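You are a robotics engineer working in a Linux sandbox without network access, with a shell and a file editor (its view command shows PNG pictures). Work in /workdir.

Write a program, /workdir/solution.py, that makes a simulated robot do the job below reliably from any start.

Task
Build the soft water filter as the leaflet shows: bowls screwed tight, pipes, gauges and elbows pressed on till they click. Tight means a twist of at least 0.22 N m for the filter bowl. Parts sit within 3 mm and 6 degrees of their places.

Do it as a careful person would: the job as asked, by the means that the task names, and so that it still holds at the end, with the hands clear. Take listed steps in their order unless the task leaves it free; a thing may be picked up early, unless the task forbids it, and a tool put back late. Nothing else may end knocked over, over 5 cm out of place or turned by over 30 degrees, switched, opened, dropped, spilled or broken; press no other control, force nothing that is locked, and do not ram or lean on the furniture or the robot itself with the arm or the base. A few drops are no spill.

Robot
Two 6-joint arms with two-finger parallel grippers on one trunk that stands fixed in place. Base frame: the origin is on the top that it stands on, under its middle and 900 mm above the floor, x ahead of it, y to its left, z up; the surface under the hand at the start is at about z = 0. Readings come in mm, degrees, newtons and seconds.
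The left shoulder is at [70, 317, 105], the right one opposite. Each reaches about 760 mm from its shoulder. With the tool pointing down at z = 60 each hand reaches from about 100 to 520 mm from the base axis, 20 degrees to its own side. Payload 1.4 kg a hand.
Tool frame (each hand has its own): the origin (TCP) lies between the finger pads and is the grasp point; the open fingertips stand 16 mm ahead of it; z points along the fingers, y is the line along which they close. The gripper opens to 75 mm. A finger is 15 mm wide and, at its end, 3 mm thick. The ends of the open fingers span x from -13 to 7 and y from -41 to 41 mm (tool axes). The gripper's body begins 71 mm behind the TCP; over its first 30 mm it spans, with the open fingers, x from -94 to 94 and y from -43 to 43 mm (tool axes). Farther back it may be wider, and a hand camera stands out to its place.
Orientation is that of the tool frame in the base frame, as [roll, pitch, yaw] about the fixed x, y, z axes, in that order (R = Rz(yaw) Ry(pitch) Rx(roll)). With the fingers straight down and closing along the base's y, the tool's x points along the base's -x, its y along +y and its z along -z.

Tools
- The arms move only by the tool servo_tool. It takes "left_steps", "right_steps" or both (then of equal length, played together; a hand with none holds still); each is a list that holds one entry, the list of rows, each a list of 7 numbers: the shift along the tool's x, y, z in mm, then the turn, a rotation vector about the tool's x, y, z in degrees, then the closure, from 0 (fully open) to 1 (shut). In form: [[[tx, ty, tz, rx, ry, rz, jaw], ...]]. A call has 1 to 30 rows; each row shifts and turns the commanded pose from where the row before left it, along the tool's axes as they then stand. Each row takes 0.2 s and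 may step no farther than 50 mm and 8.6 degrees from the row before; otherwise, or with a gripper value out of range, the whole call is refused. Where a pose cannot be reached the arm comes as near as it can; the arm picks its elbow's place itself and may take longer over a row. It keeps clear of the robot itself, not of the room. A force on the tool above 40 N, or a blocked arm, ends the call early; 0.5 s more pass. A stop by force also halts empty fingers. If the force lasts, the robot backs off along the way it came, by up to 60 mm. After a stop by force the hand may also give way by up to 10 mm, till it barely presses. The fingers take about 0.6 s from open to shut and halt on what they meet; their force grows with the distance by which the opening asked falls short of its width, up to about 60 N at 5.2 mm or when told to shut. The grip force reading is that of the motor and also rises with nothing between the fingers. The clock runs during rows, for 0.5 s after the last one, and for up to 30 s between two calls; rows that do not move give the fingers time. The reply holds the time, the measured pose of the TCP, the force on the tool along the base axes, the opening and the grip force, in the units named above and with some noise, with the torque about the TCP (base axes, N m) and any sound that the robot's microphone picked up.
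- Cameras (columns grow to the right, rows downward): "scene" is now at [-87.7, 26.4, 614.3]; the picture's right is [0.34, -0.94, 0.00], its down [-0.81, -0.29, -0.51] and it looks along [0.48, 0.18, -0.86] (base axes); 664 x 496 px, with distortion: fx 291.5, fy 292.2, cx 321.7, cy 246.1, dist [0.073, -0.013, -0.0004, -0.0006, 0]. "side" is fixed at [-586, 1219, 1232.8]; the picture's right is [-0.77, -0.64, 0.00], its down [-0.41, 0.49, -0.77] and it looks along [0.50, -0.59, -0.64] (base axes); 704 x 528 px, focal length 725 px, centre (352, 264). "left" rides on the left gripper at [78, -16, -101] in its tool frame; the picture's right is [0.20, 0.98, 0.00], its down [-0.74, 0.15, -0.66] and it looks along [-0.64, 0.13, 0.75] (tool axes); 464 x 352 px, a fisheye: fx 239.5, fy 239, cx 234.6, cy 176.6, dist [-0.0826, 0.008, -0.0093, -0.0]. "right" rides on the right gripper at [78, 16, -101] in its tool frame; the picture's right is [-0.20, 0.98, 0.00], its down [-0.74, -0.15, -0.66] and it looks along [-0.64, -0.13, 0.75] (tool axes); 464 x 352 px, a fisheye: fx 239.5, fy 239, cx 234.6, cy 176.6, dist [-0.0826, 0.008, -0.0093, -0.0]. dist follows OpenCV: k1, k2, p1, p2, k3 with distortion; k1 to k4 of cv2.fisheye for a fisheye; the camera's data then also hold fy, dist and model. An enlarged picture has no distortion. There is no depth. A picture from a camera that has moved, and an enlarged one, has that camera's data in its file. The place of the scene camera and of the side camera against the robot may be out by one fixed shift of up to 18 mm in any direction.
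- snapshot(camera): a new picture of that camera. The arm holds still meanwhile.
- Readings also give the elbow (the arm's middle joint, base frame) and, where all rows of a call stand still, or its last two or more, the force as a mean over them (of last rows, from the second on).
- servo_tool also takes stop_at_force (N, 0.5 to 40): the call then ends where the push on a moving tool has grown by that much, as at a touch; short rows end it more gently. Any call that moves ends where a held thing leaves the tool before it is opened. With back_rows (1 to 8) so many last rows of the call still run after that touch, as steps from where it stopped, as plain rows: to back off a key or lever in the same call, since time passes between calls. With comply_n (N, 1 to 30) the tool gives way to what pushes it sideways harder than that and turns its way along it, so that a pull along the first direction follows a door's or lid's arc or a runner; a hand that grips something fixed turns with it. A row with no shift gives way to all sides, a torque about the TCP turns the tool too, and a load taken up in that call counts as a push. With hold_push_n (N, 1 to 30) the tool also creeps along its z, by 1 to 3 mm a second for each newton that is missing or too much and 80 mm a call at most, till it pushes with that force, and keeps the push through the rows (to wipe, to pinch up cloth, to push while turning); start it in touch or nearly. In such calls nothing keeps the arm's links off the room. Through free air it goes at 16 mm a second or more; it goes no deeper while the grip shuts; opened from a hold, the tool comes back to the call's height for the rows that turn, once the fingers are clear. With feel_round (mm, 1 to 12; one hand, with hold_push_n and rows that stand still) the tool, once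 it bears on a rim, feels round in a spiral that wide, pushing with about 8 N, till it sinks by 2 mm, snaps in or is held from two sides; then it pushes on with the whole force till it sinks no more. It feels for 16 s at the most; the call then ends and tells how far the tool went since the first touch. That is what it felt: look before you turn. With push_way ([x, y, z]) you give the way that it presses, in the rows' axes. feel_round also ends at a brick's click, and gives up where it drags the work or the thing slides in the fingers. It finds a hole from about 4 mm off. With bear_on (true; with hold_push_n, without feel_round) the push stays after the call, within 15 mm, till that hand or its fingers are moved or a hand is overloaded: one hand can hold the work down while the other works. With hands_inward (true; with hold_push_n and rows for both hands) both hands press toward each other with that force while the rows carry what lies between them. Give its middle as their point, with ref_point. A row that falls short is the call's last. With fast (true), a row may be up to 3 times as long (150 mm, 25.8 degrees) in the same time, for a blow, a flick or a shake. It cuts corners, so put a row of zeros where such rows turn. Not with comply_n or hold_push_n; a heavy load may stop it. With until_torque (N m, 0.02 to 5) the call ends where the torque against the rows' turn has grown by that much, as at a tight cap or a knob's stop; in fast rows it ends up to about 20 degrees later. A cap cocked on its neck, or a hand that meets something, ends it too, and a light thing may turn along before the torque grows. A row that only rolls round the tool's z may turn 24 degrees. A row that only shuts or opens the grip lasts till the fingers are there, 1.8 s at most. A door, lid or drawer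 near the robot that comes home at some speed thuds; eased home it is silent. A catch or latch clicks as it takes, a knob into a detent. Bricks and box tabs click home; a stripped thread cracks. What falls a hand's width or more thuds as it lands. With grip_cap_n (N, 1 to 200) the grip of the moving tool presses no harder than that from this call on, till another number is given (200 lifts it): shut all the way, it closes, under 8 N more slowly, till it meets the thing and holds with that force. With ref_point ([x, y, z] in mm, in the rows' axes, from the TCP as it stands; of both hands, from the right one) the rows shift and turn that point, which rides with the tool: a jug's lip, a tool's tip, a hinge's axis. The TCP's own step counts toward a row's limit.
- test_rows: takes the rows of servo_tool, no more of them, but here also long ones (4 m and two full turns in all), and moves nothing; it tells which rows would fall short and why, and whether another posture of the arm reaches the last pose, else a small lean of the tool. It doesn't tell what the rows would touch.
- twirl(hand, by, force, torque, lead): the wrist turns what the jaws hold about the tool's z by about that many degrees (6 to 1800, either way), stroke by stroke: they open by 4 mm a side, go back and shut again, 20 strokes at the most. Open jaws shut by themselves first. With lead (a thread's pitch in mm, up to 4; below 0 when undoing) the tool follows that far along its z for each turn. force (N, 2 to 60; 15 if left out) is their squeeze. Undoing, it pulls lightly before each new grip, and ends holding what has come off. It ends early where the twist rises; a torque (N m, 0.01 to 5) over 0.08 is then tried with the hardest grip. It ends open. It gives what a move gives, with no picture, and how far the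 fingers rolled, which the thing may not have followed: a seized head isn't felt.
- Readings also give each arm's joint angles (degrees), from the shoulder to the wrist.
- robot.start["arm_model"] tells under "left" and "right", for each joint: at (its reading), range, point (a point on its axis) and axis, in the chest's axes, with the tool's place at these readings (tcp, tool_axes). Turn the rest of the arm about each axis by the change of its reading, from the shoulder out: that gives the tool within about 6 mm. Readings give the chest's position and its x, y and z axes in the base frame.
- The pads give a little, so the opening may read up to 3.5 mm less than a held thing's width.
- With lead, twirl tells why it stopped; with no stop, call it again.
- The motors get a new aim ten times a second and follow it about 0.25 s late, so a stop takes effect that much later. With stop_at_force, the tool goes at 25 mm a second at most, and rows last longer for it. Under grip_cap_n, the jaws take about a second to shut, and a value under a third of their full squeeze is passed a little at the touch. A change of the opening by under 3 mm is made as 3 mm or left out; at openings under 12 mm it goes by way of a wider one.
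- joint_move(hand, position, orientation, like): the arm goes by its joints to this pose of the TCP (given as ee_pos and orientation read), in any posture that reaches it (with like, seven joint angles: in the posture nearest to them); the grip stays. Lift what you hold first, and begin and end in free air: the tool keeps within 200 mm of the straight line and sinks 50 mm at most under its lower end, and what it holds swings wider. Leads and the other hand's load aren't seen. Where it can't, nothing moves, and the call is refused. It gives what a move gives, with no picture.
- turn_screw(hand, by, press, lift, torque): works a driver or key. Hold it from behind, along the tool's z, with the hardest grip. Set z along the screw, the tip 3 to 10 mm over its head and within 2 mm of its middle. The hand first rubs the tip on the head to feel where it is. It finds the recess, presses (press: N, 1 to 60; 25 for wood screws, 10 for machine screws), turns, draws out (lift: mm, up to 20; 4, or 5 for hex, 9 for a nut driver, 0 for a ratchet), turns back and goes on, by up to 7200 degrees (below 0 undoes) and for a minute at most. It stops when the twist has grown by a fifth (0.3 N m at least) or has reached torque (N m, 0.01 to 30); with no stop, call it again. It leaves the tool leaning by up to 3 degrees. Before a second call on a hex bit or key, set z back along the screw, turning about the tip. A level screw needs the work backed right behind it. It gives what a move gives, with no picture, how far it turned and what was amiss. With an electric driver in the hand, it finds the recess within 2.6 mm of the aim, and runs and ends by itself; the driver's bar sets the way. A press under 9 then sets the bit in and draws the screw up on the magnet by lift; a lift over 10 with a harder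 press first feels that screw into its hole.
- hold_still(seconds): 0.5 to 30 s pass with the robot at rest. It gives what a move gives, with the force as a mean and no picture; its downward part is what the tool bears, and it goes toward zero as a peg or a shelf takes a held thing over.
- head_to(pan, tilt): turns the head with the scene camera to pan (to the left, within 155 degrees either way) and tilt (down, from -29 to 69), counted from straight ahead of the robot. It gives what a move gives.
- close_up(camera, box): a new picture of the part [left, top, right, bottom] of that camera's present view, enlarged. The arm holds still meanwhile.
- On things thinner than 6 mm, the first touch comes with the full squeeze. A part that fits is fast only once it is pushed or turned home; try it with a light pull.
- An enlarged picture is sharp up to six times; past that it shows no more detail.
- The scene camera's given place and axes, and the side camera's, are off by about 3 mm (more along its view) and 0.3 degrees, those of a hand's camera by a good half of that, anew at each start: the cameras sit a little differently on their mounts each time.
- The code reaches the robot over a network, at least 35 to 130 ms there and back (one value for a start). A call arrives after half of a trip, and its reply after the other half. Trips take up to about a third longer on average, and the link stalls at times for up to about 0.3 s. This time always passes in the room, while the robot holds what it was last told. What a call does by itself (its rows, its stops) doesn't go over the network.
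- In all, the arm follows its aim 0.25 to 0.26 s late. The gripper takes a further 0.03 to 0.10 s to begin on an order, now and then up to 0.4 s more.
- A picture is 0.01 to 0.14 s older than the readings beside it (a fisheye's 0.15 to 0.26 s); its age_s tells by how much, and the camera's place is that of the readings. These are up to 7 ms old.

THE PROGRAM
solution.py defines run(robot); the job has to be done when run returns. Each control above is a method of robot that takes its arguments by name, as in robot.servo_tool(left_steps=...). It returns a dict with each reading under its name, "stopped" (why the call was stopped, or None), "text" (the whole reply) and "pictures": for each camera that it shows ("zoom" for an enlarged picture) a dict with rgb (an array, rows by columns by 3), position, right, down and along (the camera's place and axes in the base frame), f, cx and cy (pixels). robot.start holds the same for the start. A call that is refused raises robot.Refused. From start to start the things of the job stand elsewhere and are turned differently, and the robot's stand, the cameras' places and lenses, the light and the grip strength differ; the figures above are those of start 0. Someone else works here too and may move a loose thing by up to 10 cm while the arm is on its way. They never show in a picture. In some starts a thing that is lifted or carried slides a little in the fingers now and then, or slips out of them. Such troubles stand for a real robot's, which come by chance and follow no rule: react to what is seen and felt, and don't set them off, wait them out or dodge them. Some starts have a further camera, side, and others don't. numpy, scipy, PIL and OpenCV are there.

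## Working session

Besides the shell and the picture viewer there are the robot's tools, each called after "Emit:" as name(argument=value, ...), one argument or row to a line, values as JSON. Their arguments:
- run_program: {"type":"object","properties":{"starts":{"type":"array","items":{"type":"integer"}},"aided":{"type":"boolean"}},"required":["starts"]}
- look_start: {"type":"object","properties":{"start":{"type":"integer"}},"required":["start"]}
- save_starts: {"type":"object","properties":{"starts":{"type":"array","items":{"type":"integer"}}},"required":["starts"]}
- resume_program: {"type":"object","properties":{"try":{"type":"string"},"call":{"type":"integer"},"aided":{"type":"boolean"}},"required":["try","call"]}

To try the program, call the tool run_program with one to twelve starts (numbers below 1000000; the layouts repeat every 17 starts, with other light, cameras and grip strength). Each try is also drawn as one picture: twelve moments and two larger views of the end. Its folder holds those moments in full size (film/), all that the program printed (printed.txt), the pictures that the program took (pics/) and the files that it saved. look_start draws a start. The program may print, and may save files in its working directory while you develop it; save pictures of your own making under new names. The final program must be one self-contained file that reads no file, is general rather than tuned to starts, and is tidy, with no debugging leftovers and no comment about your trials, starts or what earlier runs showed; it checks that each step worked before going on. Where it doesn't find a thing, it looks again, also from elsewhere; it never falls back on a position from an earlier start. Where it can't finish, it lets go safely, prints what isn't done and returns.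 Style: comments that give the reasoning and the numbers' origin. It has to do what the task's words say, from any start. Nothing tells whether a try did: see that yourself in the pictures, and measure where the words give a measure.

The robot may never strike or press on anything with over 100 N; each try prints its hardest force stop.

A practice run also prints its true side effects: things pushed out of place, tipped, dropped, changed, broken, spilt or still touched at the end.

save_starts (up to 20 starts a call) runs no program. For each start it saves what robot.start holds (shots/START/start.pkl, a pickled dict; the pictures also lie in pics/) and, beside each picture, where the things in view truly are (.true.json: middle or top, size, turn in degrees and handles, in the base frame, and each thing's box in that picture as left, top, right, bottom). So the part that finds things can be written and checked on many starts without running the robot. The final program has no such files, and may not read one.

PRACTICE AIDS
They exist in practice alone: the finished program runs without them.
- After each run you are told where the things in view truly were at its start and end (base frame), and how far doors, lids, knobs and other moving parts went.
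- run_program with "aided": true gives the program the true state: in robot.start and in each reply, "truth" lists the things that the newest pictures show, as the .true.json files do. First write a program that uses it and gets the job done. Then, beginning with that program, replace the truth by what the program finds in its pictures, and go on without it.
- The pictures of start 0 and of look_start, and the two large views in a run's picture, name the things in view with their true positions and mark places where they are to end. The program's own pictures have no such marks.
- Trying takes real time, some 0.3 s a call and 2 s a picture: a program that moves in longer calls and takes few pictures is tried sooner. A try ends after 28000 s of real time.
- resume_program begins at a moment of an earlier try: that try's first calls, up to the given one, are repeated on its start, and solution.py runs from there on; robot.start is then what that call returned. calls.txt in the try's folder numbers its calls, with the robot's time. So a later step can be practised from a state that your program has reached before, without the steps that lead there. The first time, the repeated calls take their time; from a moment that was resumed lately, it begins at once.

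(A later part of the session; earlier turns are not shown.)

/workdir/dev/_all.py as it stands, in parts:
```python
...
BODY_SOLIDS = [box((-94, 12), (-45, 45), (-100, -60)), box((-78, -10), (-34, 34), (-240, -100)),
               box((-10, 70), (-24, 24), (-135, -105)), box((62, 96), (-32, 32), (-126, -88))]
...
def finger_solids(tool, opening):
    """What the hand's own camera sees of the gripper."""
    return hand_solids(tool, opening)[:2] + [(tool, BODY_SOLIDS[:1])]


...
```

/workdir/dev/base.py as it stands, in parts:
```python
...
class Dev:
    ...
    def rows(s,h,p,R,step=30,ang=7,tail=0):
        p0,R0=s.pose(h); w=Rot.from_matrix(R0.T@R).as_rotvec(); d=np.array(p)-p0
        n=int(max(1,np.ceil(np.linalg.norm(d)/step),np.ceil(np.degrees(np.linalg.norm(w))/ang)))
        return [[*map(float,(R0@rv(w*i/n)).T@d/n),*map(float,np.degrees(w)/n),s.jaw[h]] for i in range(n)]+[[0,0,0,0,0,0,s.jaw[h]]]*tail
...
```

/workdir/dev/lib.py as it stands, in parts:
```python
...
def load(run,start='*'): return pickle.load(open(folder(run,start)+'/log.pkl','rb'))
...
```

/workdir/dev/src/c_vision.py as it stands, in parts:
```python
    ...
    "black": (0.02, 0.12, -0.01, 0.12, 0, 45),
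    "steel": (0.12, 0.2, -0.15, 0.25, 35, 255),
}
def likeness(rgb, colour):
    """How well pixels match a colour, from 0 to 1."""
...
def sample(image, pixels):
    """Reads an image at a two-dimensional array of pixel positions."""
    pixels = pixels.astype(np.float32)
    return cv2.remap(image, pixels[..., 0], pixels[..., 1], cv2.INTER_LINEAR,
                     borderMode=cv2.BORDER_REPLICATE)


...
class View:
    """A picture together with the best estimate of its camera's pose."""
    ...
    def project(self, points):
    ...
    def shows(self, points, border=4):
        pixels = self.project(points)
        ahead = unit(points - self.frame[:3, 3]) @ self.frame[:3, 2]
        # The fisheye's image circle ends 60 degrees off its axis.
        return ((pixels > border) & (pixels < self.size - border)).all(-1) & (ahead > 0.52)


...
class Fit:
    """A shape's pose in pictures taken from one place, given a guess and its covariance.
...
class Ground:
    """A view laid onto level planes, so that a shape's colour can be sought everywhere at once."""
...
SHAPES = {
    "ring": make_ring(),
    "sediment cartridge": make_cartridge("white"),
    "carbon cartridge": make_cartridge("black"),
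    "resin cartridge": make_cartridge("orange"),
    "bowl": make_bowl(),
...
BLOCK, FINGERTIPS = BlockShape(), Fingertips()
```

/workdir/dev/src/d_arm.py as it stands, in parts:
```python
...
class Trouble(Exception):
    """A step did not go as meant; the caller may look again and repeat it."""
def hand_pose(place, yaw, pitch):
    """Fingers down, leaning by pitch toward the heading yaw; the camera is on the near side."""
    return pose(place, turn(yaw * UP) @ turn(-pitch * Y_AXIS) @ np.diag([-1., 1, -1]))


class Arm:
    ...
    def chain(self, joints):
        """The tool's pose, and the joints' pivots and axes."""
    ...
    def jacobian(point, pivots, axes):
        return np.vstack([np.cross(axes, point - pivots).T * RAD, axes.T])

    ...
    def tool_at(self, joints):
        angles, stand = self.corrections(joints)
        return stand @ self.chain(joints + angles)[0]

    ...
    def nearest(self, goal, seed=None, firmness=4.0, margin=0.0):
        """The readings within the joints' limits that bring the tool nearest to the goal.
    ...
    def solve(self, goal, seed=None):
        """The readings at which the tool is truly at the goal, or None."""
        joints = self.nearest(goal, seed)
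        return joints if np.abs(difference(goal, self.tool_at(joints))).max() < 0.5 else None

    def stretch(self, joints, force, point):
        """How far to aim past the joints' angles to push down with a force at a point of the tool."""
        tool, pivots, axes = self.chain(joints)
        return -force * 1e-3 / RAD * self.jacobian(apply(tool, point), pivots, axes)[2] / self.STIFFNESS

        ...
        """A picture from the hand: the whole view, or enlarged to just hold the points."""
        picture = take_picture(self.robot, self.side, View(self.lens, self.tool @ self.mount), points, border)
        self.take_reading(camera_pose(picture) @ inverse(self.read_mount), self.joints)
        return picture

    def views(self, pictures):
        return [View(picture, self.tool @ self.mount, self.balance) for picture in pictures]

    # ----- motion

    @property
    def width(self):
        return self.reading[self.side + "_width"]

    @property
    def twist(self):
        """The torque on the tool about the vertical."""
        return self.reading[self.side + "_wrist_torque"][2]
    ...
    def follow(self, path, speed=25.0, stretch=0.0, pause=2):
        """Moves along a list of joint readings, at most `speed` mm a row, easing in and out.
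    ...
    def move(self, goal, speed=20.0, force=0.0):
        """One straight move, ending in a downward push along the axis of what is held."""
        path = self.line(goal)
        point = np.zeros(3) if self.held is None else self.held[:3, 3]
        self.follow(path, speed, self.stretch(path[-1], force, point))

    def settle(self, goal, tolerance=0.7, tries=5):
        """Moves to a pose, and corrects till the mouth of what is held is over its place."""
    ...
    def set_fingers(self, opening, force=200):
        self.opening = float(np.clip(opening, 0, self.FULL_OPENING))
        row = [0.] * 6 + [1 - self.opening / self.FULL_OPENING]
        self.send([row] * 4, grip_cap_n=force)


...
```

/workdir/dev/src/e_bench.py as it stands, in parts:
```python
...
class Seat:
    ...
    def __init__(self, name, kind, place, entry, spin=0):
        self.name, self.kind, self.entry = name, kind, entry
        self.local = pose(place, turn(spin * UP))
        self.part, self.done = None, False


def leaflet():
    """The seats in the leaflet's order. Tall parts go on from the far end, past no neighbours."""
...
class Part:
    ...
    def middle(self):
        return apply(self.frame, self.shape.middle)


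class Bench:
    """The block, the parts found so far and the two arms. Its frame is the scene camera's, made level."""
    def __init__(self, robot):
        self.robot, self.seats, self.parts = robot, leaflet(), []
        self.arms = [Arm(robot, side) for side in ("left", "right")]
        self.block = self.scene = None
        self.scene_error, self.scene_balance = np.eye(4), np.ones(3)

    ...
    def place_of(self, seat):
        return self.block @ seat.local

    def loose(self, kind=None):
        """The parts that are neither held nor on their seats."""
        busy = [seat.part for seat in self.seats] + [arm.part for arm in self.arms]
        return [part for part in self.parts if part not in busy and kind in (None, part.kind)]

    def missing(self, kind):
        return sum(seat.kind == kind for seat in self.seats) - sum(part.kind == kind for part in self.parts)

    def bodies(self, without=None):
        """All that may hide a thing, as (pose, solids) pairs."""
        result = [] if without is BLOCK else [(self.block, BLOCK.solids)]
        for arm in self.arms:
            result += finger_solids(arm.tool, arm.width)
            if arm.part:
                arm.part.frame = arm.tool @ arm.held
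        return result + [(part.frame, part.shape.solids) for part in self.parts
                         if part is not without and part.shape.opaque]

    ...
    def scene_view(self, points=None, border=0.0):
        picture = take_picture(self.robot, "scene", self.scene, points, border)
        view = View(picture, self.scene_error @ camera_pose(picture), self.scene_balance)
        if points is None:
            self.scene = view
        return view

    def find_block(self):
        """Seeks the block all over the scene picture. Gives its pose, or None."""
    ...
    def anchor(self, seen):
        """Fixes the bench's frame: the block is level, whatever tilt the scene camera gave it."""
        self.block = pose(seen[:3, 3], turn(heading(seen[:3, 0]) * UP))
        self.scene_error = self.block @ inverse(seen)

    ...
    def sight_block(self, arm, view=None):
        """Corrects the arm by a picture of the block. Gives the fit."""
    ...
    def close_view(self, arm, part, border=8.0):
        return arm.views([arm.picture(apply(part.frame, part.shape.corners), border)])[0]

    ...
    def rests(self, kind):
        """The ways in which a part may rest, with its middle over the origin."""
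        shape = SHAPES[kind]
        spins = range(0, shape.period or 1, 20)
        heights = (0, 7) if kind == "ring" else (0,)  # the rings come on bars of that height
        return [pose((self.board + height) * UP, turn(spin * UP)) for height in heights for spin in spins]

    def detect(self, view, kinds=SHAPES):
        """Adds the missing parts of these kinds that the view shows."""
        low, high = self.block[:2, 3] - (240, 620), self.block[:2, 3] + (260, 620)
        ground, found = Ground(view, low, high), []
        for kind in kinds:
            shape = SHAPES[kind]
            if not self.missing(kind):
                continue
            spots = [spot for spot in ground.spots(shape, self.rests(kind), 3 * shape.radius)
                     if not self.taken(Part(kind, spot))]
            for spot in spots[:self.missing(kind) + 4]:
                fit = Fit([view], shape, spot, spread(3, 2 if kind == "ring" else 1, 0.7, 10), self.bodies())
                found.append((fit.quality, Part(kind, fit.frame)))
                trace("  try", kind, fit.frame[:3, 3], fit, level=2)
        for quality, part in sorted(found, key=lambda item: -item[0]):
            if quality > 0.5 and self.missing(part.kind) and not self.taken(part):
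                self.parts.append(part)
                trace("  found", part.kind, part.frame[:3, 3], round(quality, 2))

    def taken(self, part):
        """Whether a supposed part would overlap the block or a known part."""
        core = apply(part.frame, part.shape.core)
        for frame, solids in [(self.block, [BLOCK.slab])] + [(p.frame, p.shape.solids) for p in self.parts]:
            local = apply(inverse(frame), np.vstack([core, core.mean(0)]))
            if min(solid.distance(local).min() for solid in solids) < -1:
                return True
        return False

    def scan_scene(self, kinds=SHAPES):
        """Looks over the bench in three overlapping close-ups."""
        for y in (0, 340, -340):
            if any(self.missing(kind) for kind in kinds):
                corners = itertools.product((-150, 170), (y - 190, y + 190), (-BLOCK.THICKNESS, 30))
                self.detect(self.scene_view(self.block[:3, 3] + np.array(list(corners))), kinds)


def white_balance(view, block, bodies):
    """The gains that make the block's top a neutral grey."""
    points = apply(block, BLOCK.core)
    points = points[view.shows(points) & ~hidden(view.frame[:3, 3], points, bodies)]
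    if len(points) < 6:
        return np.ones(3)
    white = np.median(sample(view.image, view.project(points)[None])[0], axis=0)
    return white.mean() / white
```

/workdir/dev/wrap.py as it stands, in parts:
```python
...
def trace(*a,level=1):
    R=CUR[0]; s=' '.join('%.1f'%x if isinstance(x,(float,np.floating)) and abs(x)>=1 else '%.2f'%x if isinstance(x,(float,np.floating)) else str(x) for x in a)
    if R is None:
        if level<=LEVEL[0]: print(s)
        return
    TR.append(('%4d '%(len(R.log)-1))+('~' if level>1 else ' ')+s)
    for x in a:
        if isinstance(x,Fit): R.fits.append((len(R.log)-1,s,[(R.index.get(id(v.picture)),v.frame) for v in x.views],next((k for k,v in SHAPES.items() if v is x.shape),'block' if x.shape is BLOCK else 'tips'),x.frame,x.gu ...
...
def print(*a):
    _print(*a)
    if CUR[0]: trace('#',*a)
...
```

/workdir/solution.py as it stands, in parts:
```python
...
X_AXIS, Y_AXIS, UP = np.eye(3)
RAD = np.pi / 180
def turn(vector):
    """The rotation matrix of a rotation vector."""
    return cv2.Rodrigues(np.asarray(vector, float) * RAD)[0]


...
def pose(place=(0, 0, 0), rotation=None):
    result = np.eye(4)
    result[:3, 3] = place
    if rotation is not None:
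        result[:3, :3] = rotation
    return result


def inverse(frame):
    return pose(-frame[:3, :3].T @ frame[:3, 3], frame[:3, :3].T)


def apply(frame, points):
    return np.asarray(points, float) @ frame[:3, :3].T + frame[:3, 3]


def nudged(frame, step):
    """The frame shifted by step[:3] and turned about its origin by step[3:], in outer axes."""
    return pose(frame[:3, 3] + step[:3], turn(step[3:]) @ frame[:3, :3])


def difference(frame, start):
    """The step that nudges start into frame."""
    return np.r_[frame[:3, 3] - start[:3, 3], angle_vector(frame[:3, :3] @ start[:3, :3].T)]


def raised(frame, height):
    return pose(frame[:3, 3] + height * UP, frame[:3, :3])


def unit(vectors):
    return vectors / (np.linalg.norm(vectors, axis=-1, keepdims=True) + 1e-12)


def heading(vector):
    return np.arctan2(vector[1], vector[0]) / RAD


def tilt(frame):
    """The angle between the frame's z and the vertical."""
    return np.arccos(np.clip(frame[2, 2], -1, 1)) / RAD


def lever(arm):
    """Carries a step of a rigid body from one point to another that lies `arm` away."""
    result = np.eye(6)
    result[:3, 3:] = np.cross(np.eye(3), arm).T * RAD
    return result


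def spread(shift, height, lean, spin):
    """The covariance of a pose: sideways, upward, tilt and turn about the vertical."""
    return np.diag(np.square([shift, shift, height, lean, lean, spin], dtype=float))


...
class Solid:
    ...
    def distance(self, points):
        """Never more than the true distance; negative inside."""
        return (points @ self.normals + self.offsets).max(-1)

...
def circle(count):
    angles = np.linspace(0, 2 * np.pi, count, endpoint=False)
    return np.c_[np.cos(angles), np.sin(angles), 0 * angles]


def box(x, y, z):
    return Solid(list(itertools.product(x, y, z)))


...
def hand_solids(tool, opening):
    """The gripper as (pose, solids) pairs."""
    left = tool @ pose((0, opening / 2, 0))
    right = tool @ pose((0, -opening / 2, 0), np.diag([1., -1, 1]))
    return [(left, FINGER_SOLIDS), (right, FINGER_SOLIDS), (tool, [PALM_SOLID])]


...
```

```bash
cd /workdir/dev; python3 - <<'E'
s=open('src/e_bench.py').read()
a=s.index('    def detect('); b=s.index('    def taken(')
s=s[:a]+'''    def detect(self, views, kinds=SHAPES):
        """Adds the missing parts of these kinds that the views show, the clearest first."""
        low, high = self.block[:2, 3] - (240, 620), self.block[:2, 3] + (260, 620)
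        found = []
        for view in views:
            ground, bodies = Ground(view, low, high), self.bodies()
            for kind in filter(self.missing, kinds):
                shape = SHAPES[kind]
                spots = [spot for spot in ground.spots(shape, self.rests(kind), 3 * shape.radius)
                         if not self.taken(Part(kind, spot)) and self.grounded(Part(kind, spot), view)]
                for spot in spots[:self.missing(kind) + 2]:
                    fit = Fit([view], shape, spot, spread(3, 3 if kind == "ring" else 1, 0.7, 10), bodies)
                    found.append((fit.quality * min(1, fit.seen / 0.8) ** 0.5, Part(kind, fit.frame)))
                    trace("  try", kind, fit.frame[:3, 3], fit, level=2)
        for quality, part in sorted(found, key=lambda item: -item[0]):
            if quality > 0.5 and self.missing(part.kind) and not self.taken(part):
                self.parts.append(part)
                trace("  found", part.kind, part.frame[:3, 3], round(quality, 2))

    def grounded(self, part, view):
        """Whether the board shows round a supposed part, as it doesn't round a picture on the leaflet."""
        points = (part.shape.radius + 6) * circle(24) + (*part.middle[:2], self.board)
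        points = points[view.shows(points)]
        return len(points) > 6 and likeness(sample(view.image, view.project(points)[None]), "board").mean() > 0.3

'''+s[b:]
a=s.index('        for y in (0, 340, -340):'); b=s.index('def white_balance')
s=s[:a]+'''        self.detect([self.scene_view(self.block[:3, 3] + box((-150, 170), (y - 200, y + 200), (-30, 30)).points)
                     for y in (330, 0, -330)], kinds)


'''+s[b:]
open('src/e_bench.py','w').write(s)
s=open('src/c_vision.py').read()
s=s.replace('''    "steel":''','''    "board": (0.2, 0.13, -0.22, 0.17, 15, 170),
    "steel":''')
open('src/c_vision.py','w').write(s)
E
cat > src/f_plan.py <<'E'
# ---------------------------------------------------------------------------
# Planning: which hand takes a part, how, and by which way
# ---------------------------------------------------------------------------

class Grip:
    """One way to hold a part. frame: the tool's pose in the part's frame."""

    def __init__(self, tip, yaw, pitch, width, offset=0.0, cost=0.0):
        """tip: how high over the part's mouth the fingers end; offset: along the part's y."""
        # The middle of the fingers' end lies on the part's axis; leaning lowers their front corner.
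        end = offset * Y_AXIS + (tip + 5.5 * abs(np.sin(pitch * RAD))) * UP
        self.frame = hand_pose(end, yaw, pitch) @ pose((-1.5, 0, -16))
        self.pitch, self.width = pitch, width
        # At 12 degrees of lean a downward push runs through the soft wrist's axis.
        self.cost = cost + ((pitch - 12) / 25) ** 2


def grips(kind):
    pitches = (0, 8, 15, 22, 30, 38, 45)
    if kind == "ring":
        return [Grip(-2.5, 0, pitch, 58) for pitch in pitches]
    if kind == "bowl":
        return [Grip(68, 0, pitch, 56.5) for pitch in pitches]
    if kind == "gauge":
        return [Grip(20, 0, pitch, 34) for pitch in pitches]
    if kind == "link pipe":
        return [Grip(11, 0, pitch, 50) for pitch in pitches]
    if kind.endswith("elbow"):  # across the body, or from the body to the spout's end
        return [Grip(13, yaw, pitch, *size) for pitch in pitches
                for yaw, size in ((90, (18,)), (270, (18,)), (0, (33, 7.5, 0.5)), (180, (33, 7.5, 0.5)))]
    return [Grip(48, 0, pitch, 37) for pitch in pitches]


class Option:
    """A pose of a hand, with its joint readings and its cost."""

    def __init__(self, tool, joints, cost):
        self.tool, self.joints, self.cost = tool, joints, cost


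class Plan:
    def __init__(self, arm, part, grip, pick, place):
        self.arm, self.part, self.grip, self.pick, self.place = arm, part, grip, pick, place
        self.cost = grip.cost + pick.cost + place.cost


class Space:
    """What one arm has to keep clear of, as things stand."""

    FAR = 30.0  # gaps beyond this all count the same

    def __init__(self, bench, arm, without=None):
        self.bench, self.arm = bench, arm
        clouds = [apply(bench.block, BLOCK.skin)]
        clouds += [apply(part.frame, part.shape.skin) for part in bench.parts if part not in (without, arm.part)]
        for other in bench.arms:
            if other is not arm:
                clouds += [apply(frame, solid.points) for frame, solids in hand_solids(other.tool, other.opening)
                           for solid in solids]
        self.cloud, self.into_block = np.vstack(clouds), inverse(bench.block)

    def gap(self, bodies):
        """The least distance from any of the (pose, solids) pairs to the things on the bench."""
        gap = self.FAR
        for frame, solids in bodies:
            local = (self.cloud - frame[:3, 3]) @ frame[:3, :3]
            for solid in solids:
                corners = apply(frame, solid.points)
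                gap = min(gap, corners[:, 2].min() - self.bench.board,
                          BLOCK.slab.distance(apply(self.into_block, corners)).min())
                near = ((local > solid.points.min(0) - gap) & (local < solid.points.max(0) + gap)).all(1)
                if near.any():
                    gap = min(gap, solid.distance(local[near]).min())
        return gap

    def gap_at(self, joints):
        """The gap of the hand and of what it holds."""
        arm, tool = self.arm, self.arm.tool_at(joints)
        bodies = hand_solids(tool, max(arm.opening, arm.width))
        return self.gap(bodies + [(tool @ arm.held, arm.part.shape.solids)] if arm.part else bodies)

    def overhang(self, tool):
        """How far the hand sticks out past the kit, where other things may stand unmeasured."""
        corners = apply(tool, np.vstack([BODY_SOLIDS[0].points, BODY_SOLIDS[3].points]))
        return max(0, (corners[:, :2] @ self.bench.area[:, :2].T + self.bench.area[:, 2]).max())

    def option(self, tool, opening, lift, force=0.0, point=None):
        """Rates a pose of the hand that is reached from `lift` mm above; None if it is ruled out."""
        arm = self.arm
        outward = tool[:3, 3] - arm.base
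        # The wrist rolls 118 degrees either way, and the arm is 760 mm long.
        if np.linalg.norm(outward[:2]) > 680 or unit(outward[:2]) @ (tool[1, 1], -tool[0, 1]) < -0.6:
            return None
        gap = self.gap(hand_solids(tool, opening))
        joints = arm.solve(tool) if gap > 0 else None
        above = None if joints is None else arm.solve(raised(tool, lift), joints)
        if above is None:
            return None
        room = min(arm.room(joints), arm.room(above))
        if force:
            room = min(room, arm.room(joints + arm.stretch(joints, force, point)) + 1)
        if room < 2:
            return None
        cost = (max(0, 1 - gap / 12) * 2) ** 2 + (max(0, 1 - room / 12) * 1.5) ** 2
        cost += (self.overhang(tool) / 50) ** 2 + (joints[5] / 110) ** 2
        return Option(tool, joints, cost)

    def best(self, frame, shape, grip, *needs):
        """The best pose of the hand with that grip on a part, turned in any way that looks the same."""
        options = [self.option(frame @ pose(rotation=turn(spin * UP)) @ grip.frame, *needs)
                   for spin in range(0, 360, shape.period or 15)]
        return min(filter(None, options), key=lambda option: option.cost, default=None)

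    def leg(self, start, end):
        """A way between two postures: the wrist turns evenly while the tool goes straight."""
        arm = self.arm
        first, last = arm.chain(start)[0][:3, 3], arm.chain(end)[0][:3, 3]
        count = int(max(np.linalg.norm(last - first) / 15, np.abs(end - start).max() / 6)) + 1
        path = []
        for share in np.arange(1, count + 1) / count:
            joints = start + share * (end - start)
            for _ in range(3):
                tool, pivots, axes = arm.chain(joints)
                slope = arm.jacobian(tool[:3, 3], pivots, axes)[:3, :3]
                miss = first + share * (last - first) - tool[:3, 3]
                joints[:3] += np.linalg.solve(slope.T @ slope + 0.05 * np.eye(3), slope.T @ miss)
            path.append(joints.clip(arm.limits[:, 0] + 0.5, arm.limits[:, 1] - 0.5))
        return path

    def route(self, end):
        """Up, across and down to a posture, no higher than it takes to pass everything by 15 mm."""
        arm = self.arm
        ends = [(joints, arm.tool_at(joints)) for joints in (arm.joints, end)]
        needed = min(15, self.gap_at(arm.joints) - 1, self.gap_at(end) - 1)
        best, best_gap = None, -np.inf
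        for top in max(tool[2, 3] for _, tool in ends) + np.arange(0, 200, 15):
            first, second = [arm.nearest(raised(tool, top - tool[2, 3]), joints, 0.2, 1.5) for joints, tool in ends]
            across = self.leg(first, second)
            path = self.leg(arm.joints, first) + across + self.leg(second, end)
            gap = min(map(self.gap_at, across)) - 15
            if gap >= 0 or gap > best_gap:
                gap = min(gap, min(map(self.gap_at, path)) - needed)
            if gap > best_gap:
                best, best_gap = path, gap
            if gap >= 0:
                break
        trace("  route top", top, "gap", best_gap, "needed", needed, level=1 if best_gap < 0 else 2)
        return best


E
cat > src/g_steps.py <<'E'
# ---------------------------------------------------------------------------
# The work
# ---------------------------------------------------------------------------

def squeeze(kind):
    """The grip's force: the rubber ring has to stay round, the others take a push."""
    return 6 if kind == "ring" else 200


class Builder:
    HOVER = 14.0  # the fingertips or the carried mouth stay this far over things until they are seen close up

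    def __init__(self, robot):
        self.robot, self.bench = robot, Bench(robot)
        self.parked = set()

    # ----- getting about

    def travel(self, arm, goal):
        """Takes the hand to a pose (or as near as it gets), with the other hand out of the way."""
        for other in self.bench.arms:
            if other is not arm:
                self.park(other)
        self.parked.discard(arm)
        self.go(arm, arm.nearest(goal, None, 0.3, 1.5))

    def go(self, arm, joints):
        arm.follow(Space(self.bench, arm).route(joints), speed=30)

    def park(self, arm):
        """Folds the arm high over its own foot, turned a little outward."""
        if arm not in self.parked:
            yaw = 35 * np.sign(arm.base[1])
            joints = arm.nearest(hand_pose(arm.base + turn(yaw * UP) @ (220, 0, 200), yaw, 12), None, 0.3, 3)
            if self.bench.block is None:
                arm.move(raised(arm.tool, max(0, 200 - arm.tool[2, 3])))
                arm.follow([joints])
            else:
                self.go(arm, joints)
            self.parked.add(arm)

    def look_from(self, arm, point, height, swing=0, pitch=15):
        """Puts the hand over a point, swung from the heading in which the arm points."""
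        self.travel(arm, hand_pose((*point[:2], self.bench.board + height), heading(point - arm.base) + swing, pitch))

    # ----- taking stock

    def locate_block(self):
        bench = self.bench
        pan, down = self.robot.start["head pan, tilt"]
        for head in (None, (pan + 25, down), (pan - 25, down), (pan - 55, down), (pan, down - 15)):
            if head:
                self.robot.head_to(pan=head[0], tilt=head[1])
            seen = bench.find_block()
            if seen is not None:
                return bench.anchor(seen)
        raise Trouble("the filter block is not to be seen")

    def calibrate(self, arm):
        """Learns the camera's place from the fingertips, and the arm's errors from the block."""
        bench, good = self.bench, 0
        nearer = unit((arm.base - bench.block[:3, 3]) * (1, 1, 0))
        far = np.linalg.norm((arm.base - bench.block[:3, 3])[:2])
        point = bench.block[:3, 3] + nearer * max(20, far - 400)
        for height, swing, pitch in ((170, 0, 20), (140, 35, 12), (130, -35, 12), (130, 0, 35), (150, 0, 25)):
            self.look_from(arm, point, height, swing, pitch)
            picture = arm.picture()
            if not good:
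                arm.find_mount()
                arm.balance = white_balance(View(picture, arm.tool @ arm.mount), bench.block, bench.bodies(BLOCK))
            good += bench.sight_block(arm, arm.views([picture])[0]).good
            if good == 4:
                return
        if good < 2:
            raise Trouble(f"the {arm.side} hand's camera does not find the block")

    def search(self, kinds):
        """Looks for missing parts: from the head, and then with the hands from all over the bench."""
        bench = self.bench
        for arm in bench.arms:
            self.park(arm)
        bench.scan_scene(kinds)
        for swing in (0, 40, -40):
            for y in (330, -330, 120, -120):
                if not any(map(bench.missing, kinds)):
                    return
                point = bench.block[:3, 3] + (-70, y, 0)
                arm = min(bench.arms, key=lambda arm: np.linalg.norm(arm.base - point))
                self.look_from(arm, point, 170, swing, 10)
                bench.detect(arm.views([arm.picture()]), kinds)

    def prepare(self):
        bench = self.bench
        for arm in bench.arms:
            self.park(arm)
        self.locate_block()
        bench.scan_scene()
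        for arm in bench.arms[::-1]:
            self.calibrate(arm)
        if any(map(bench.missing, SHAPES)):
            self.search(SHAPES)
        bench.mark_area()

    # ----- picking

    def plan(self, parts, seat):
        """The cheapest way to take one of the parts to the seat, or None."""
        bench, plans = self.bench, []
        shape, target = SHAPES[seat.kind], bench.place_of(seat)
        for arm in bench.arms:
            for grip in grips(seat.kind):
                mouth = inverse(grip.frame)[:3, 3]
                place = Space(bench, arm, seat.part).best(target, shape, grip, grip.width + 10, seat.entry + 4,
                                                          seat.force, mouth)
                for part in parts if place else ():
                    pick = Space(bench, arm, part).best(part.frame, shape, grip, grip.width + 14, 12)
                    if pick:
                        plans.append(Plan(arm, part, grip, pick, place))
        return min(plans, key=lambda plan: plan.cost, default=None)

    def inspect(self, arm, part, shift=4.0):
        """Measures a standing part from close by."""
        bench = self.bench
        doubt = spread(shift, 4 if part.kind == "ring" else 0.8, 0.7, 8 if part.shape.period else 0.01)
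        view = bench.close_view(arm, part, 8 + 2 * shift)
        fit = Fit([view], part.shape, part.frame, doubt, bench.bodies(part))
        trace("  inspect", part.kind, difference(fit.frame, part.frame), fit.frame[:3, 3], fit)
        if fit.quality < 0.4:
            bench.parts.remove(part)
            raise Trouble(f"the {part.kind} is not where it was")
        part.frame = fit.frame

    def pick(self, plan):
        bench, arm, part, grip = self.bench, plan.arm, plan.part, plan.grip
        relative = inverse(part.frame) @ plan.pick.tool
        lift = apply(part.frame, part.shape.corners)[:, 2].max() + self.HOVER + 16 - plan.pick.tool[2, 3]
        self.travel(arm, raised(plan.pick.tool, lift))
        arm.set_fingers(min(75, grip.width + 16))
        bench.sight_block(arm)
        self.inspect(arm, part)
        arm.settle(raised(level(part.frame) @ relative, lift - self.HOVER + 2), 2)
        self.inspect(arm, part, 1.5)
        arm.settle(level(part.frame) @ relative, 1)
        arm.set_fingers(0, squeeze(part.kind))
        trace("  gripped", arm.width, arm.reading[arm.side + "_grasp_force"])
        if not -6 < arm.width - grip.width < 2.5:
            raise Trouble(f"the fingers missed the {part.kind}")
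        arm.part, arm.held = part, inverse(arm.tool) @ part.frame
        self.see_held(arm, spread(1.2, 0.7, 0.7, 2))

    def see_held(self, arm, doubt):
        """Measures how the part sits in the fingers."""
        part = arm.part
        part.frame = arm.tool @ arm.held
        view = self.bench.close_view(arm, part)
        bodies = finger_solids(arm.tool, arm.width + 1) + [(self.bench.block, BLOCK.solids)]
        fit = Fit([view], part.shape, arm.tool @ arm.held, doubt, bodies)
        trace("  held", part.kind, difference(fit.frame, arm.tool @ arm.held), (inverse(arm.tool) @ fit.frame)[:3, 3], fit)
        if fit.support < 0.5:
            raise Trouble(f"the {part.kind} does not show in the fingers")
        arm.held = inverse(arm.tool) @ fit.frame

    # ----- fitting

    def seated_tool(self, arm, seat, near):
        """The pose of the hand, turned about like `near`, at which what it holds is on the seat."""
        target, period = self.bench.place_of(seat), arm.part.shape.period or 1
        tools = [target @ pose(rotation=turn(spin * UP)) @ inverse(arm.held) for spin in range(0, 360, period)]
        return max(tools, key=lambda tool: np.trace(tool[:3, :3].T @ near[:3, :3]))

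    def offset(self, arm, seat):
        """Where the held part's mouth is from its seat."""
        return (arm.tool @ arm.held)[:3, 3] - self.bench.place_of(seat)[:3, 3]

    def set_on(self, plan, seat):
        bench, arm = self.bench, plan.arm
        arm.move(raised(arm.tool, 20))
        self.travel(arm, raised(self.seated_tool(arm, seat, plan.place.tool), seat.entry + self.HOVER))
        for height in (3, 3, 3):
            bench.sight_block(arm)
            self.see_held(arm, spread(0.6, 0.6, 0.8, 1))
            goal = self.seated_tool(arm, seat, plan.place.tool)
            offset = self.offset(arm, seat)
            trace("  offset", offset)
            if np.linalg.norm(offset[:2]) < 0.8 and offset[2] < seat.entry + 6:
                break
            arm.settle(raised(goal, seat.entry + height))
        if seat.kind == "bowl":
            arm.settle(raised(goal, BLOCK.NECK_HEIGHT - 5 + 3))
            bench.sight_block(arm)
            self.see_held(arm, spread(0.6, 0.6, 0.8, 1))
            goal = self.seated_tool(arm, seat, plan.place.tool)
            arm.settle(raised(goal, BLOCK.NECK_HEIGHT - 5 + 3))
            goal = raised(goal, 5)
        if seat.kind == "ring":
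            goal = raised(goal, 3)
        for force in (0, 3) if not seat.force else (0, 4, 10, 16, 22, 28):
            arm.move(goal, 5, force)
            trace("  pressed", force, self.offset(arm, seat), arm.reading[arm.side + "_force"], arm.clicks, arm.width)
            whole = arm.picture()
            view = arm.views([whole])[0]
            block = Fit([view], BLOCK, bench.block, spread(3, 3, 1, 1), bench.bodies(BLOCK))
            fit = Fit([bench.close_view(arm, arm.part)], arm.part.shape, arm.tool @ arm.held, spread(1, 1, 1, 1), finger_solids(arm.tool, arm.width + 1) + [(bench.block, BLOCK.solids)])
            trace("     block moved", lever(arm.tool[:3, 3] - bench.block[:3, 3]) @ difference(block.frame, bench.block), block)
            trace("     rel", difference(fit.frame, block.frame @ seat.local)[:5], "slid", difference(fit.frame, arm.tool @ arm.held), fit)
        arm.move(arm.tool, 5)
        seat.part = arm.part
        self.release(arm, plan.grip.width + 10)

    def release(self, arm, opening):
        part = arm.part
        part.frame = arm.tool @ arm.held
        arm.part = arm.held = None
        arm.set_fingers(opening)
        arm.move(raised(arm.tool, apply(part.frame, part.shape.corners)[:, 2].max() + self.HOVER + 16 - arm.tool[2, 3]))

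    def verify(self, arm, seat):
        bench, part = self.bench, seat.part
        bench.sight_block(arm)
        fit = Fit([bench.close_view(arm, part)], part.shape, part.frame, spread(1.5, 3, 2, 4), bench.bodies(part))
        part.frame = fit.frame
        trace("  verify", fit.frame[:3, 3] - bench.place_of(seat)[:3, 3], tilt(fit.frame), heading(fit.frame[:3, 0]) - heading(bench.block[:3, 0]), fit)

    def complete(self, seat):
        plan = self.plan(self.bench.loose(seat.kind), seat)
        if plan is None:
            raise Trouble("no plan")
        trace("SEAT", seat.name, plan.arm.side, plan.part.frame[:3, 3], "pitch", plan.grip.pitch, "yaw", heading(plan.pick.tool[:3, 1]) - 90, heading(plan.place.tool[:3, 1]) - 90, "cost", plan.pick.cost, plan.place.cost)
        self.pick(plan)
        self.set_on(plan, seat)
        self.verify(plan.arm, seat)


def level(frame):
    """The frame with its slight tilt taken out."""
    axis = np.cross(frame[:3, 2], UP)
    return nudged(frame, np.r_[0, 0, 0, unit(axis) * tilt(frame)])


E
python3 - <<'E'
s=open('src/e_bench.py').read()
s=s.replace('''        self.part, self.done = None, False
''','''        # Push fits take 6 to 30 N; rings, cartridges and bowls only have to be set down.
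        self.force = 0 if kind in ("ring", "bowl") or kind.endswith("cartridge") else 28
        self.part, self.done = None, False
''')
s=s.replace('''    def bodies(self''','''    def mark_area(self):
        """The outline of the space that the kit and the arms' feet take up, as half-planes."""
        points = [apply(self.block, BLOCK.slab.points)] + [arm.base + 150 * circle(8) for arm in self.arms]
        points += [apply(part.frame, part.shape.corners) for part in self.parts]
        self.area = ConvexHull(np.vstack(points)[:, :2]).equations

    def bodies(self''').replace("self.block = self.scene = None","self.block = self.scene = self.area = None")
open('src/e_bench.py','w').write(s)
s=open('src/d_arm.py').read()
s=s.replace('''    # ----- motion
''','''    def find_mount(self):
        """Corrects the camera's given place, some 2 mm off, by the open fingers."""
        view = View(self.picture(apply(self.tool, FINGERTIPS.rows[:, :3]), 10), self.read_mount)
        fit = Fit([view], FINGERTIPS, np.eye(4), spread(2, 2.5, 0.05, 0.05))
        trace("  mount", fit.frame[:3, 3], fit)
        if fit.support > 0.6:
            self.mount = inverse(fit.frame) @ self.read_mount

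    # ----- motion
''')
open('src/d_arm.py','w').write(s)
E
cat > e7.py <<'E'
def main(R):
    B=Builder(R); B.prepare()
    for seat in B.bench.seats:
        try: B.complete(seat)
        except Trouble as t:
            print(seat.name,t); break
E
cat > b.sh <<'E'
#!/bin/bash
cd /workdir/dev; cat src/*.py wrap.py $1 > ../solution.py; python3 -m py_compile ../solution.py
E
chmod +x b.sh; ./b.sh e7.py
cat > t11.py <<'E'
from lib import *
class Rb: pass
def nominal(st=3,shift=(0,0)):
    R=Rb(); R.start=pickle.load(open(f'/workdir/shots/{st}/start.pkl','rb')); B=Builder(R); b=B.bench; b.anchor(pose((335+shift[0],180+shift[1],37)))
    for k,x,y,z,a in [('ring',340,-155,16,0),('ring',340,-240,16,0),('ring',440,-240,16,0),('resin cartridge',350,395,9,0),('sediment cartridge',350,480,9,0),('carbon cartridge',350,565,9,0),('bowl',445,395,9,0),('bowl',445,480,9,0),('bowl',445,565,9,0),('link pipe',250,402,9,0),('link pipe',440,-150,9,0),('gauge',250,480,9,0),('gauge',250,-160,9,0),('inlet elbow',250,550,9,0),('outlet elbow',250,-230,9,180)]:
        b.parts.append(Part(k,pose((x+shift[0],y+shift[1],z),turn(a*UP))))
    for a in b.arms:
        yaw=35*np.sign(a.base[1]); a.joints=a.nearest(hand_pose(a.base+turn(yaw*UP)@(220,0,200),yaw,12),None,.3,3)
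    b.mark_area(); return B
if __name__=='__main__':
  for sh in((0,0),(-48,10)):
    B=nominal(shift=sh); b=B.bench; print(b.arms[0].joints)
    for seat in b.seats:
        t=time.time(); p=B.plan(b.loose(seat.kind),seat)
        if p is None: print(seat.name,'NONE'); continue
        print(seat.name,p.arm.side,p.part.frame[:3,3],'pitch',p.grip.pitch,'w',p.grip.width,'yaw %.0f %.0f'%(heading(p.pick.tool[:3,1])-90,heading(p.place.tool[:3,1])-90),'cost %.1f %.1f'%(p.pick.cost,p.place.cost),p.place.joints,'gap %.1f'%Space(b,p.arm,p.part).gap(hand_solids(p.place.tool,p.grip.width+10)),'%.1fs'%(time.time()-t))
        seat.part=p.part; p.part.frame=b.place_of(seat)
E
python3 t11.py
```

```text
[-35.  -10.1  95.5  82.6  90.    0. ]
sediment sealing ring NONE
carbon sealing ring NONE
resin sealing ring NONE
resin cartridge left [350. 395.   9.] pitch 15 w 37 yaw 15 -30 cost 0.0 0.0 [34.4 17.1 89.2 58.7 91.1  4.3] gap 23.4 2.7s
carbon cartridge left [350. 565.   9.] pitch 8 w 37 yaw 0 -15 cost 0.5 0.0 [21.  14.7 92.3 65.  90.8  6. ] gap 23.9 2.6s
sediment cartridge left [350. 480.   9.] pitch 15 w 37 yaw 30 0 cost 0.0 0.0 [  5.7   3.3 105.7  56.2  91.5   5.5] gap 23.3 2.3s
resin bowl left [445. 395.   9.] pitch 22 w 56.5 yaw 0 -30 cost 0.4 0.0 [34.7 10.1 93.2 54.8 91.8  4.4] gap 14.9 3.0s
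carbon bowl left [445. 480.   9.] pitch 22 w 56.5 yaw 0 -15 cost 0.5 0.0 [ 21.9   0.9 103.4  53.9  92.6   6.4] gap 14.8 2.6s
sediment bowl left [445. 565.   9.] pitch 30 w 56.5 yaw 30 0 cost 0.5 0.0 [  6.7 -11.3 116.5  45.   93.4   5.8] gap 14.8 2.0s
first link pipe left [250. 402.   9.] pitch 30 w 50 yaw 0 0 cost 0.1 0.1 [ 23.2 -24.5 139.3  37.2 101.4  20.4] gap 10.1 0.2s
second link pipe right [ 440. -150.    9.] pitch 30 w 50 yaw 0 0 cost 0.2 0.4 [ 67.9  43.8  58.1  65.8 117.6  64.9] gap 10.3 0.2s
inlet gauge left [250. 480.   9.] pitch 30 w 34 yaw 45 -45 cost 0.0 0.5 [ -4.3 -22.8 135.4  46.8  67.7 -45.2] gap 8.4 2.7s
outlet gauge right [ 250. -160.    9.] pitch 30 w 34 yaw 30 45 cost 0.0 0.4 [60.9 20.3 94.3 36.4 97.9 13.8] gap 8.4 2.6s
inlet elbow left [250. 550.   9.] pitch 15 w 18 yaw 90 90 cost 1.7 1.0 [ -4.2  -8.4 124.2  63.  105.   85.7] gap 8.1 0.4s
outlet elbow right [ 250. -230.    9.] pitch 15 w 18 yaw 90 90 cost 0.4 0.3 [ 55.8  27.2  83.1  57.3  81.6 -33.3] gap 9.2 0.4s
[-35.  -10.1  95.5  82.6  90.    0. ]
sediment sealing ring NONE
carbon sealing ring NONE
resin sealing ring NONE
resin cartridge left [302. 405.   9.] pitch 15 w 37 yaw 30 -45 cost 0.0 0.0 [ 37.6   7.3 101.2  56.6  88.1  -7.1] gap 23.4 2.4s
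carbon cartridge left [302. 575.   9.] pitch 8 w 37 yaw 0 -30 cost 0.5 0.0 [ 23.5   4.2 104.6  63.2  89.1  -6.4] gap 23.9 3.2s
sediment cartridge left [302. 490.   9.] pitch 15 w 37 yaw 45 0 cost 0.0 0.0 [  4.5  -7.4 115.9  56.5  91.2   4.3] gap 23.3 3.3s
resin bowl left [397. 490.   9.] pitch 22 w 56.5 yaw 90 -45 cost 0.4 0.0 [ 37.1   0.4 103.8  54.   87.   -7.4] gap 15.0 3.5s
carbon bowl left [397. 405.   9.] pitch 22 w 56.5 yaw 0 -30 cost 0.4 0.0 [ 22.3  -9.6 113.   54.8  87.1  -7.1] gap 14.9 2.9s
sediment bowl left [397. 575.   9.] pitch 30 w 56.5 yaw 45 0 cost 0.5 0.0 [  5.5 -22.4 124.2  48.3  92.8   4.8] gap 14.8 3.3s
first link pipe left [202. 412.   9.] pitch 30 w 50 yaw 0 0 cost 0.2 0.1 [ 27.1 -37.4 145.1  45.1 103.2  23.9] gap 10.1 0.2s
second link pipe right [ 392. -140.    9.] pitch 30 w 50 yaw 0 0 cost 0.2 0.5 [ 73.8  43.1  59.1  68.6 118.7  71.5] gap 10.3 0.3s
inlet gauge left [ 202. -150.    9.] pitch 30 w 34 yaw -75 -45 cost 0.0 0.6 [ -9.6 -34.3 140.9  55.   65.9 -50.7] gap 8.4 3.3s
outlet gauge left [202. 490.   9.] pitch 8 w 34 yaw 60 -135 cost 0.0 0.6 [ 53.    2.  113.2  63.7  82.1 -81.9] gap 10.3 2.0s
inlet elbow left [202. 560.   9.] pitch 15 w 18 yaw 90 90 cost 1.6 1.0 [ -8.4 -19.7 132.6  64.8 104.8  81.3] gap 8.1 0.3s
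outlet elbow right [ 202. -220.    9.] pitch 15 w 18 yaw 90 90 cost 0.3 0.3 [ 62.4  23.3  88.7  54.6  83.1 -26.8] gap 9.2 0.4s
```

```bash
cd /workdir && ls && ls dev dev/src runs && wc -l dev/src/*.py
```

```text
__pycache__
dev
m.png
m1.png
pics
runs
shots
solution.py
start0
dev:
__pycache__
_all.py
b.sh
ba.pkl
ba.py
ba2.pkl
ba2.py
ba3.py
base.py
dims.py
e1.py
e2.py
e3.py
e4.py
e5.py
e6.py
e7.py
err1.pkl
err1.py
err2.py
err3.py
kin.py
lag.pkl
lib.py
mont.py
sh.py
src
t1.py
t10.py
t11.py
t2.py
t3.py
t4.py
t5.py
t6.py
t7.py
t8.py
t9.py
tools.py
wrap.py

dev/src:
a_head.py
b_shapes.py
c_vision.py
d_arm.py
e_bench.py
f_plan.py
g_steps.py

runs:
002_start0
003_start3
004_start3
005_start11
005_start14
005_start3
006_start3
006_start6
007_start6
008_start3
009_start0
009_start1
009_start13
009_start8
   83 dev/src/a_head.py
  283 dev/src/b_shapes.py
  276 dev/src/c_vision.py
  290 dev/src/d_arm.py
  186 dev/src/e_bench.py
  150 dev/src/f_plan.py
  239 dev/src/g_steps.py
 1507 total
```

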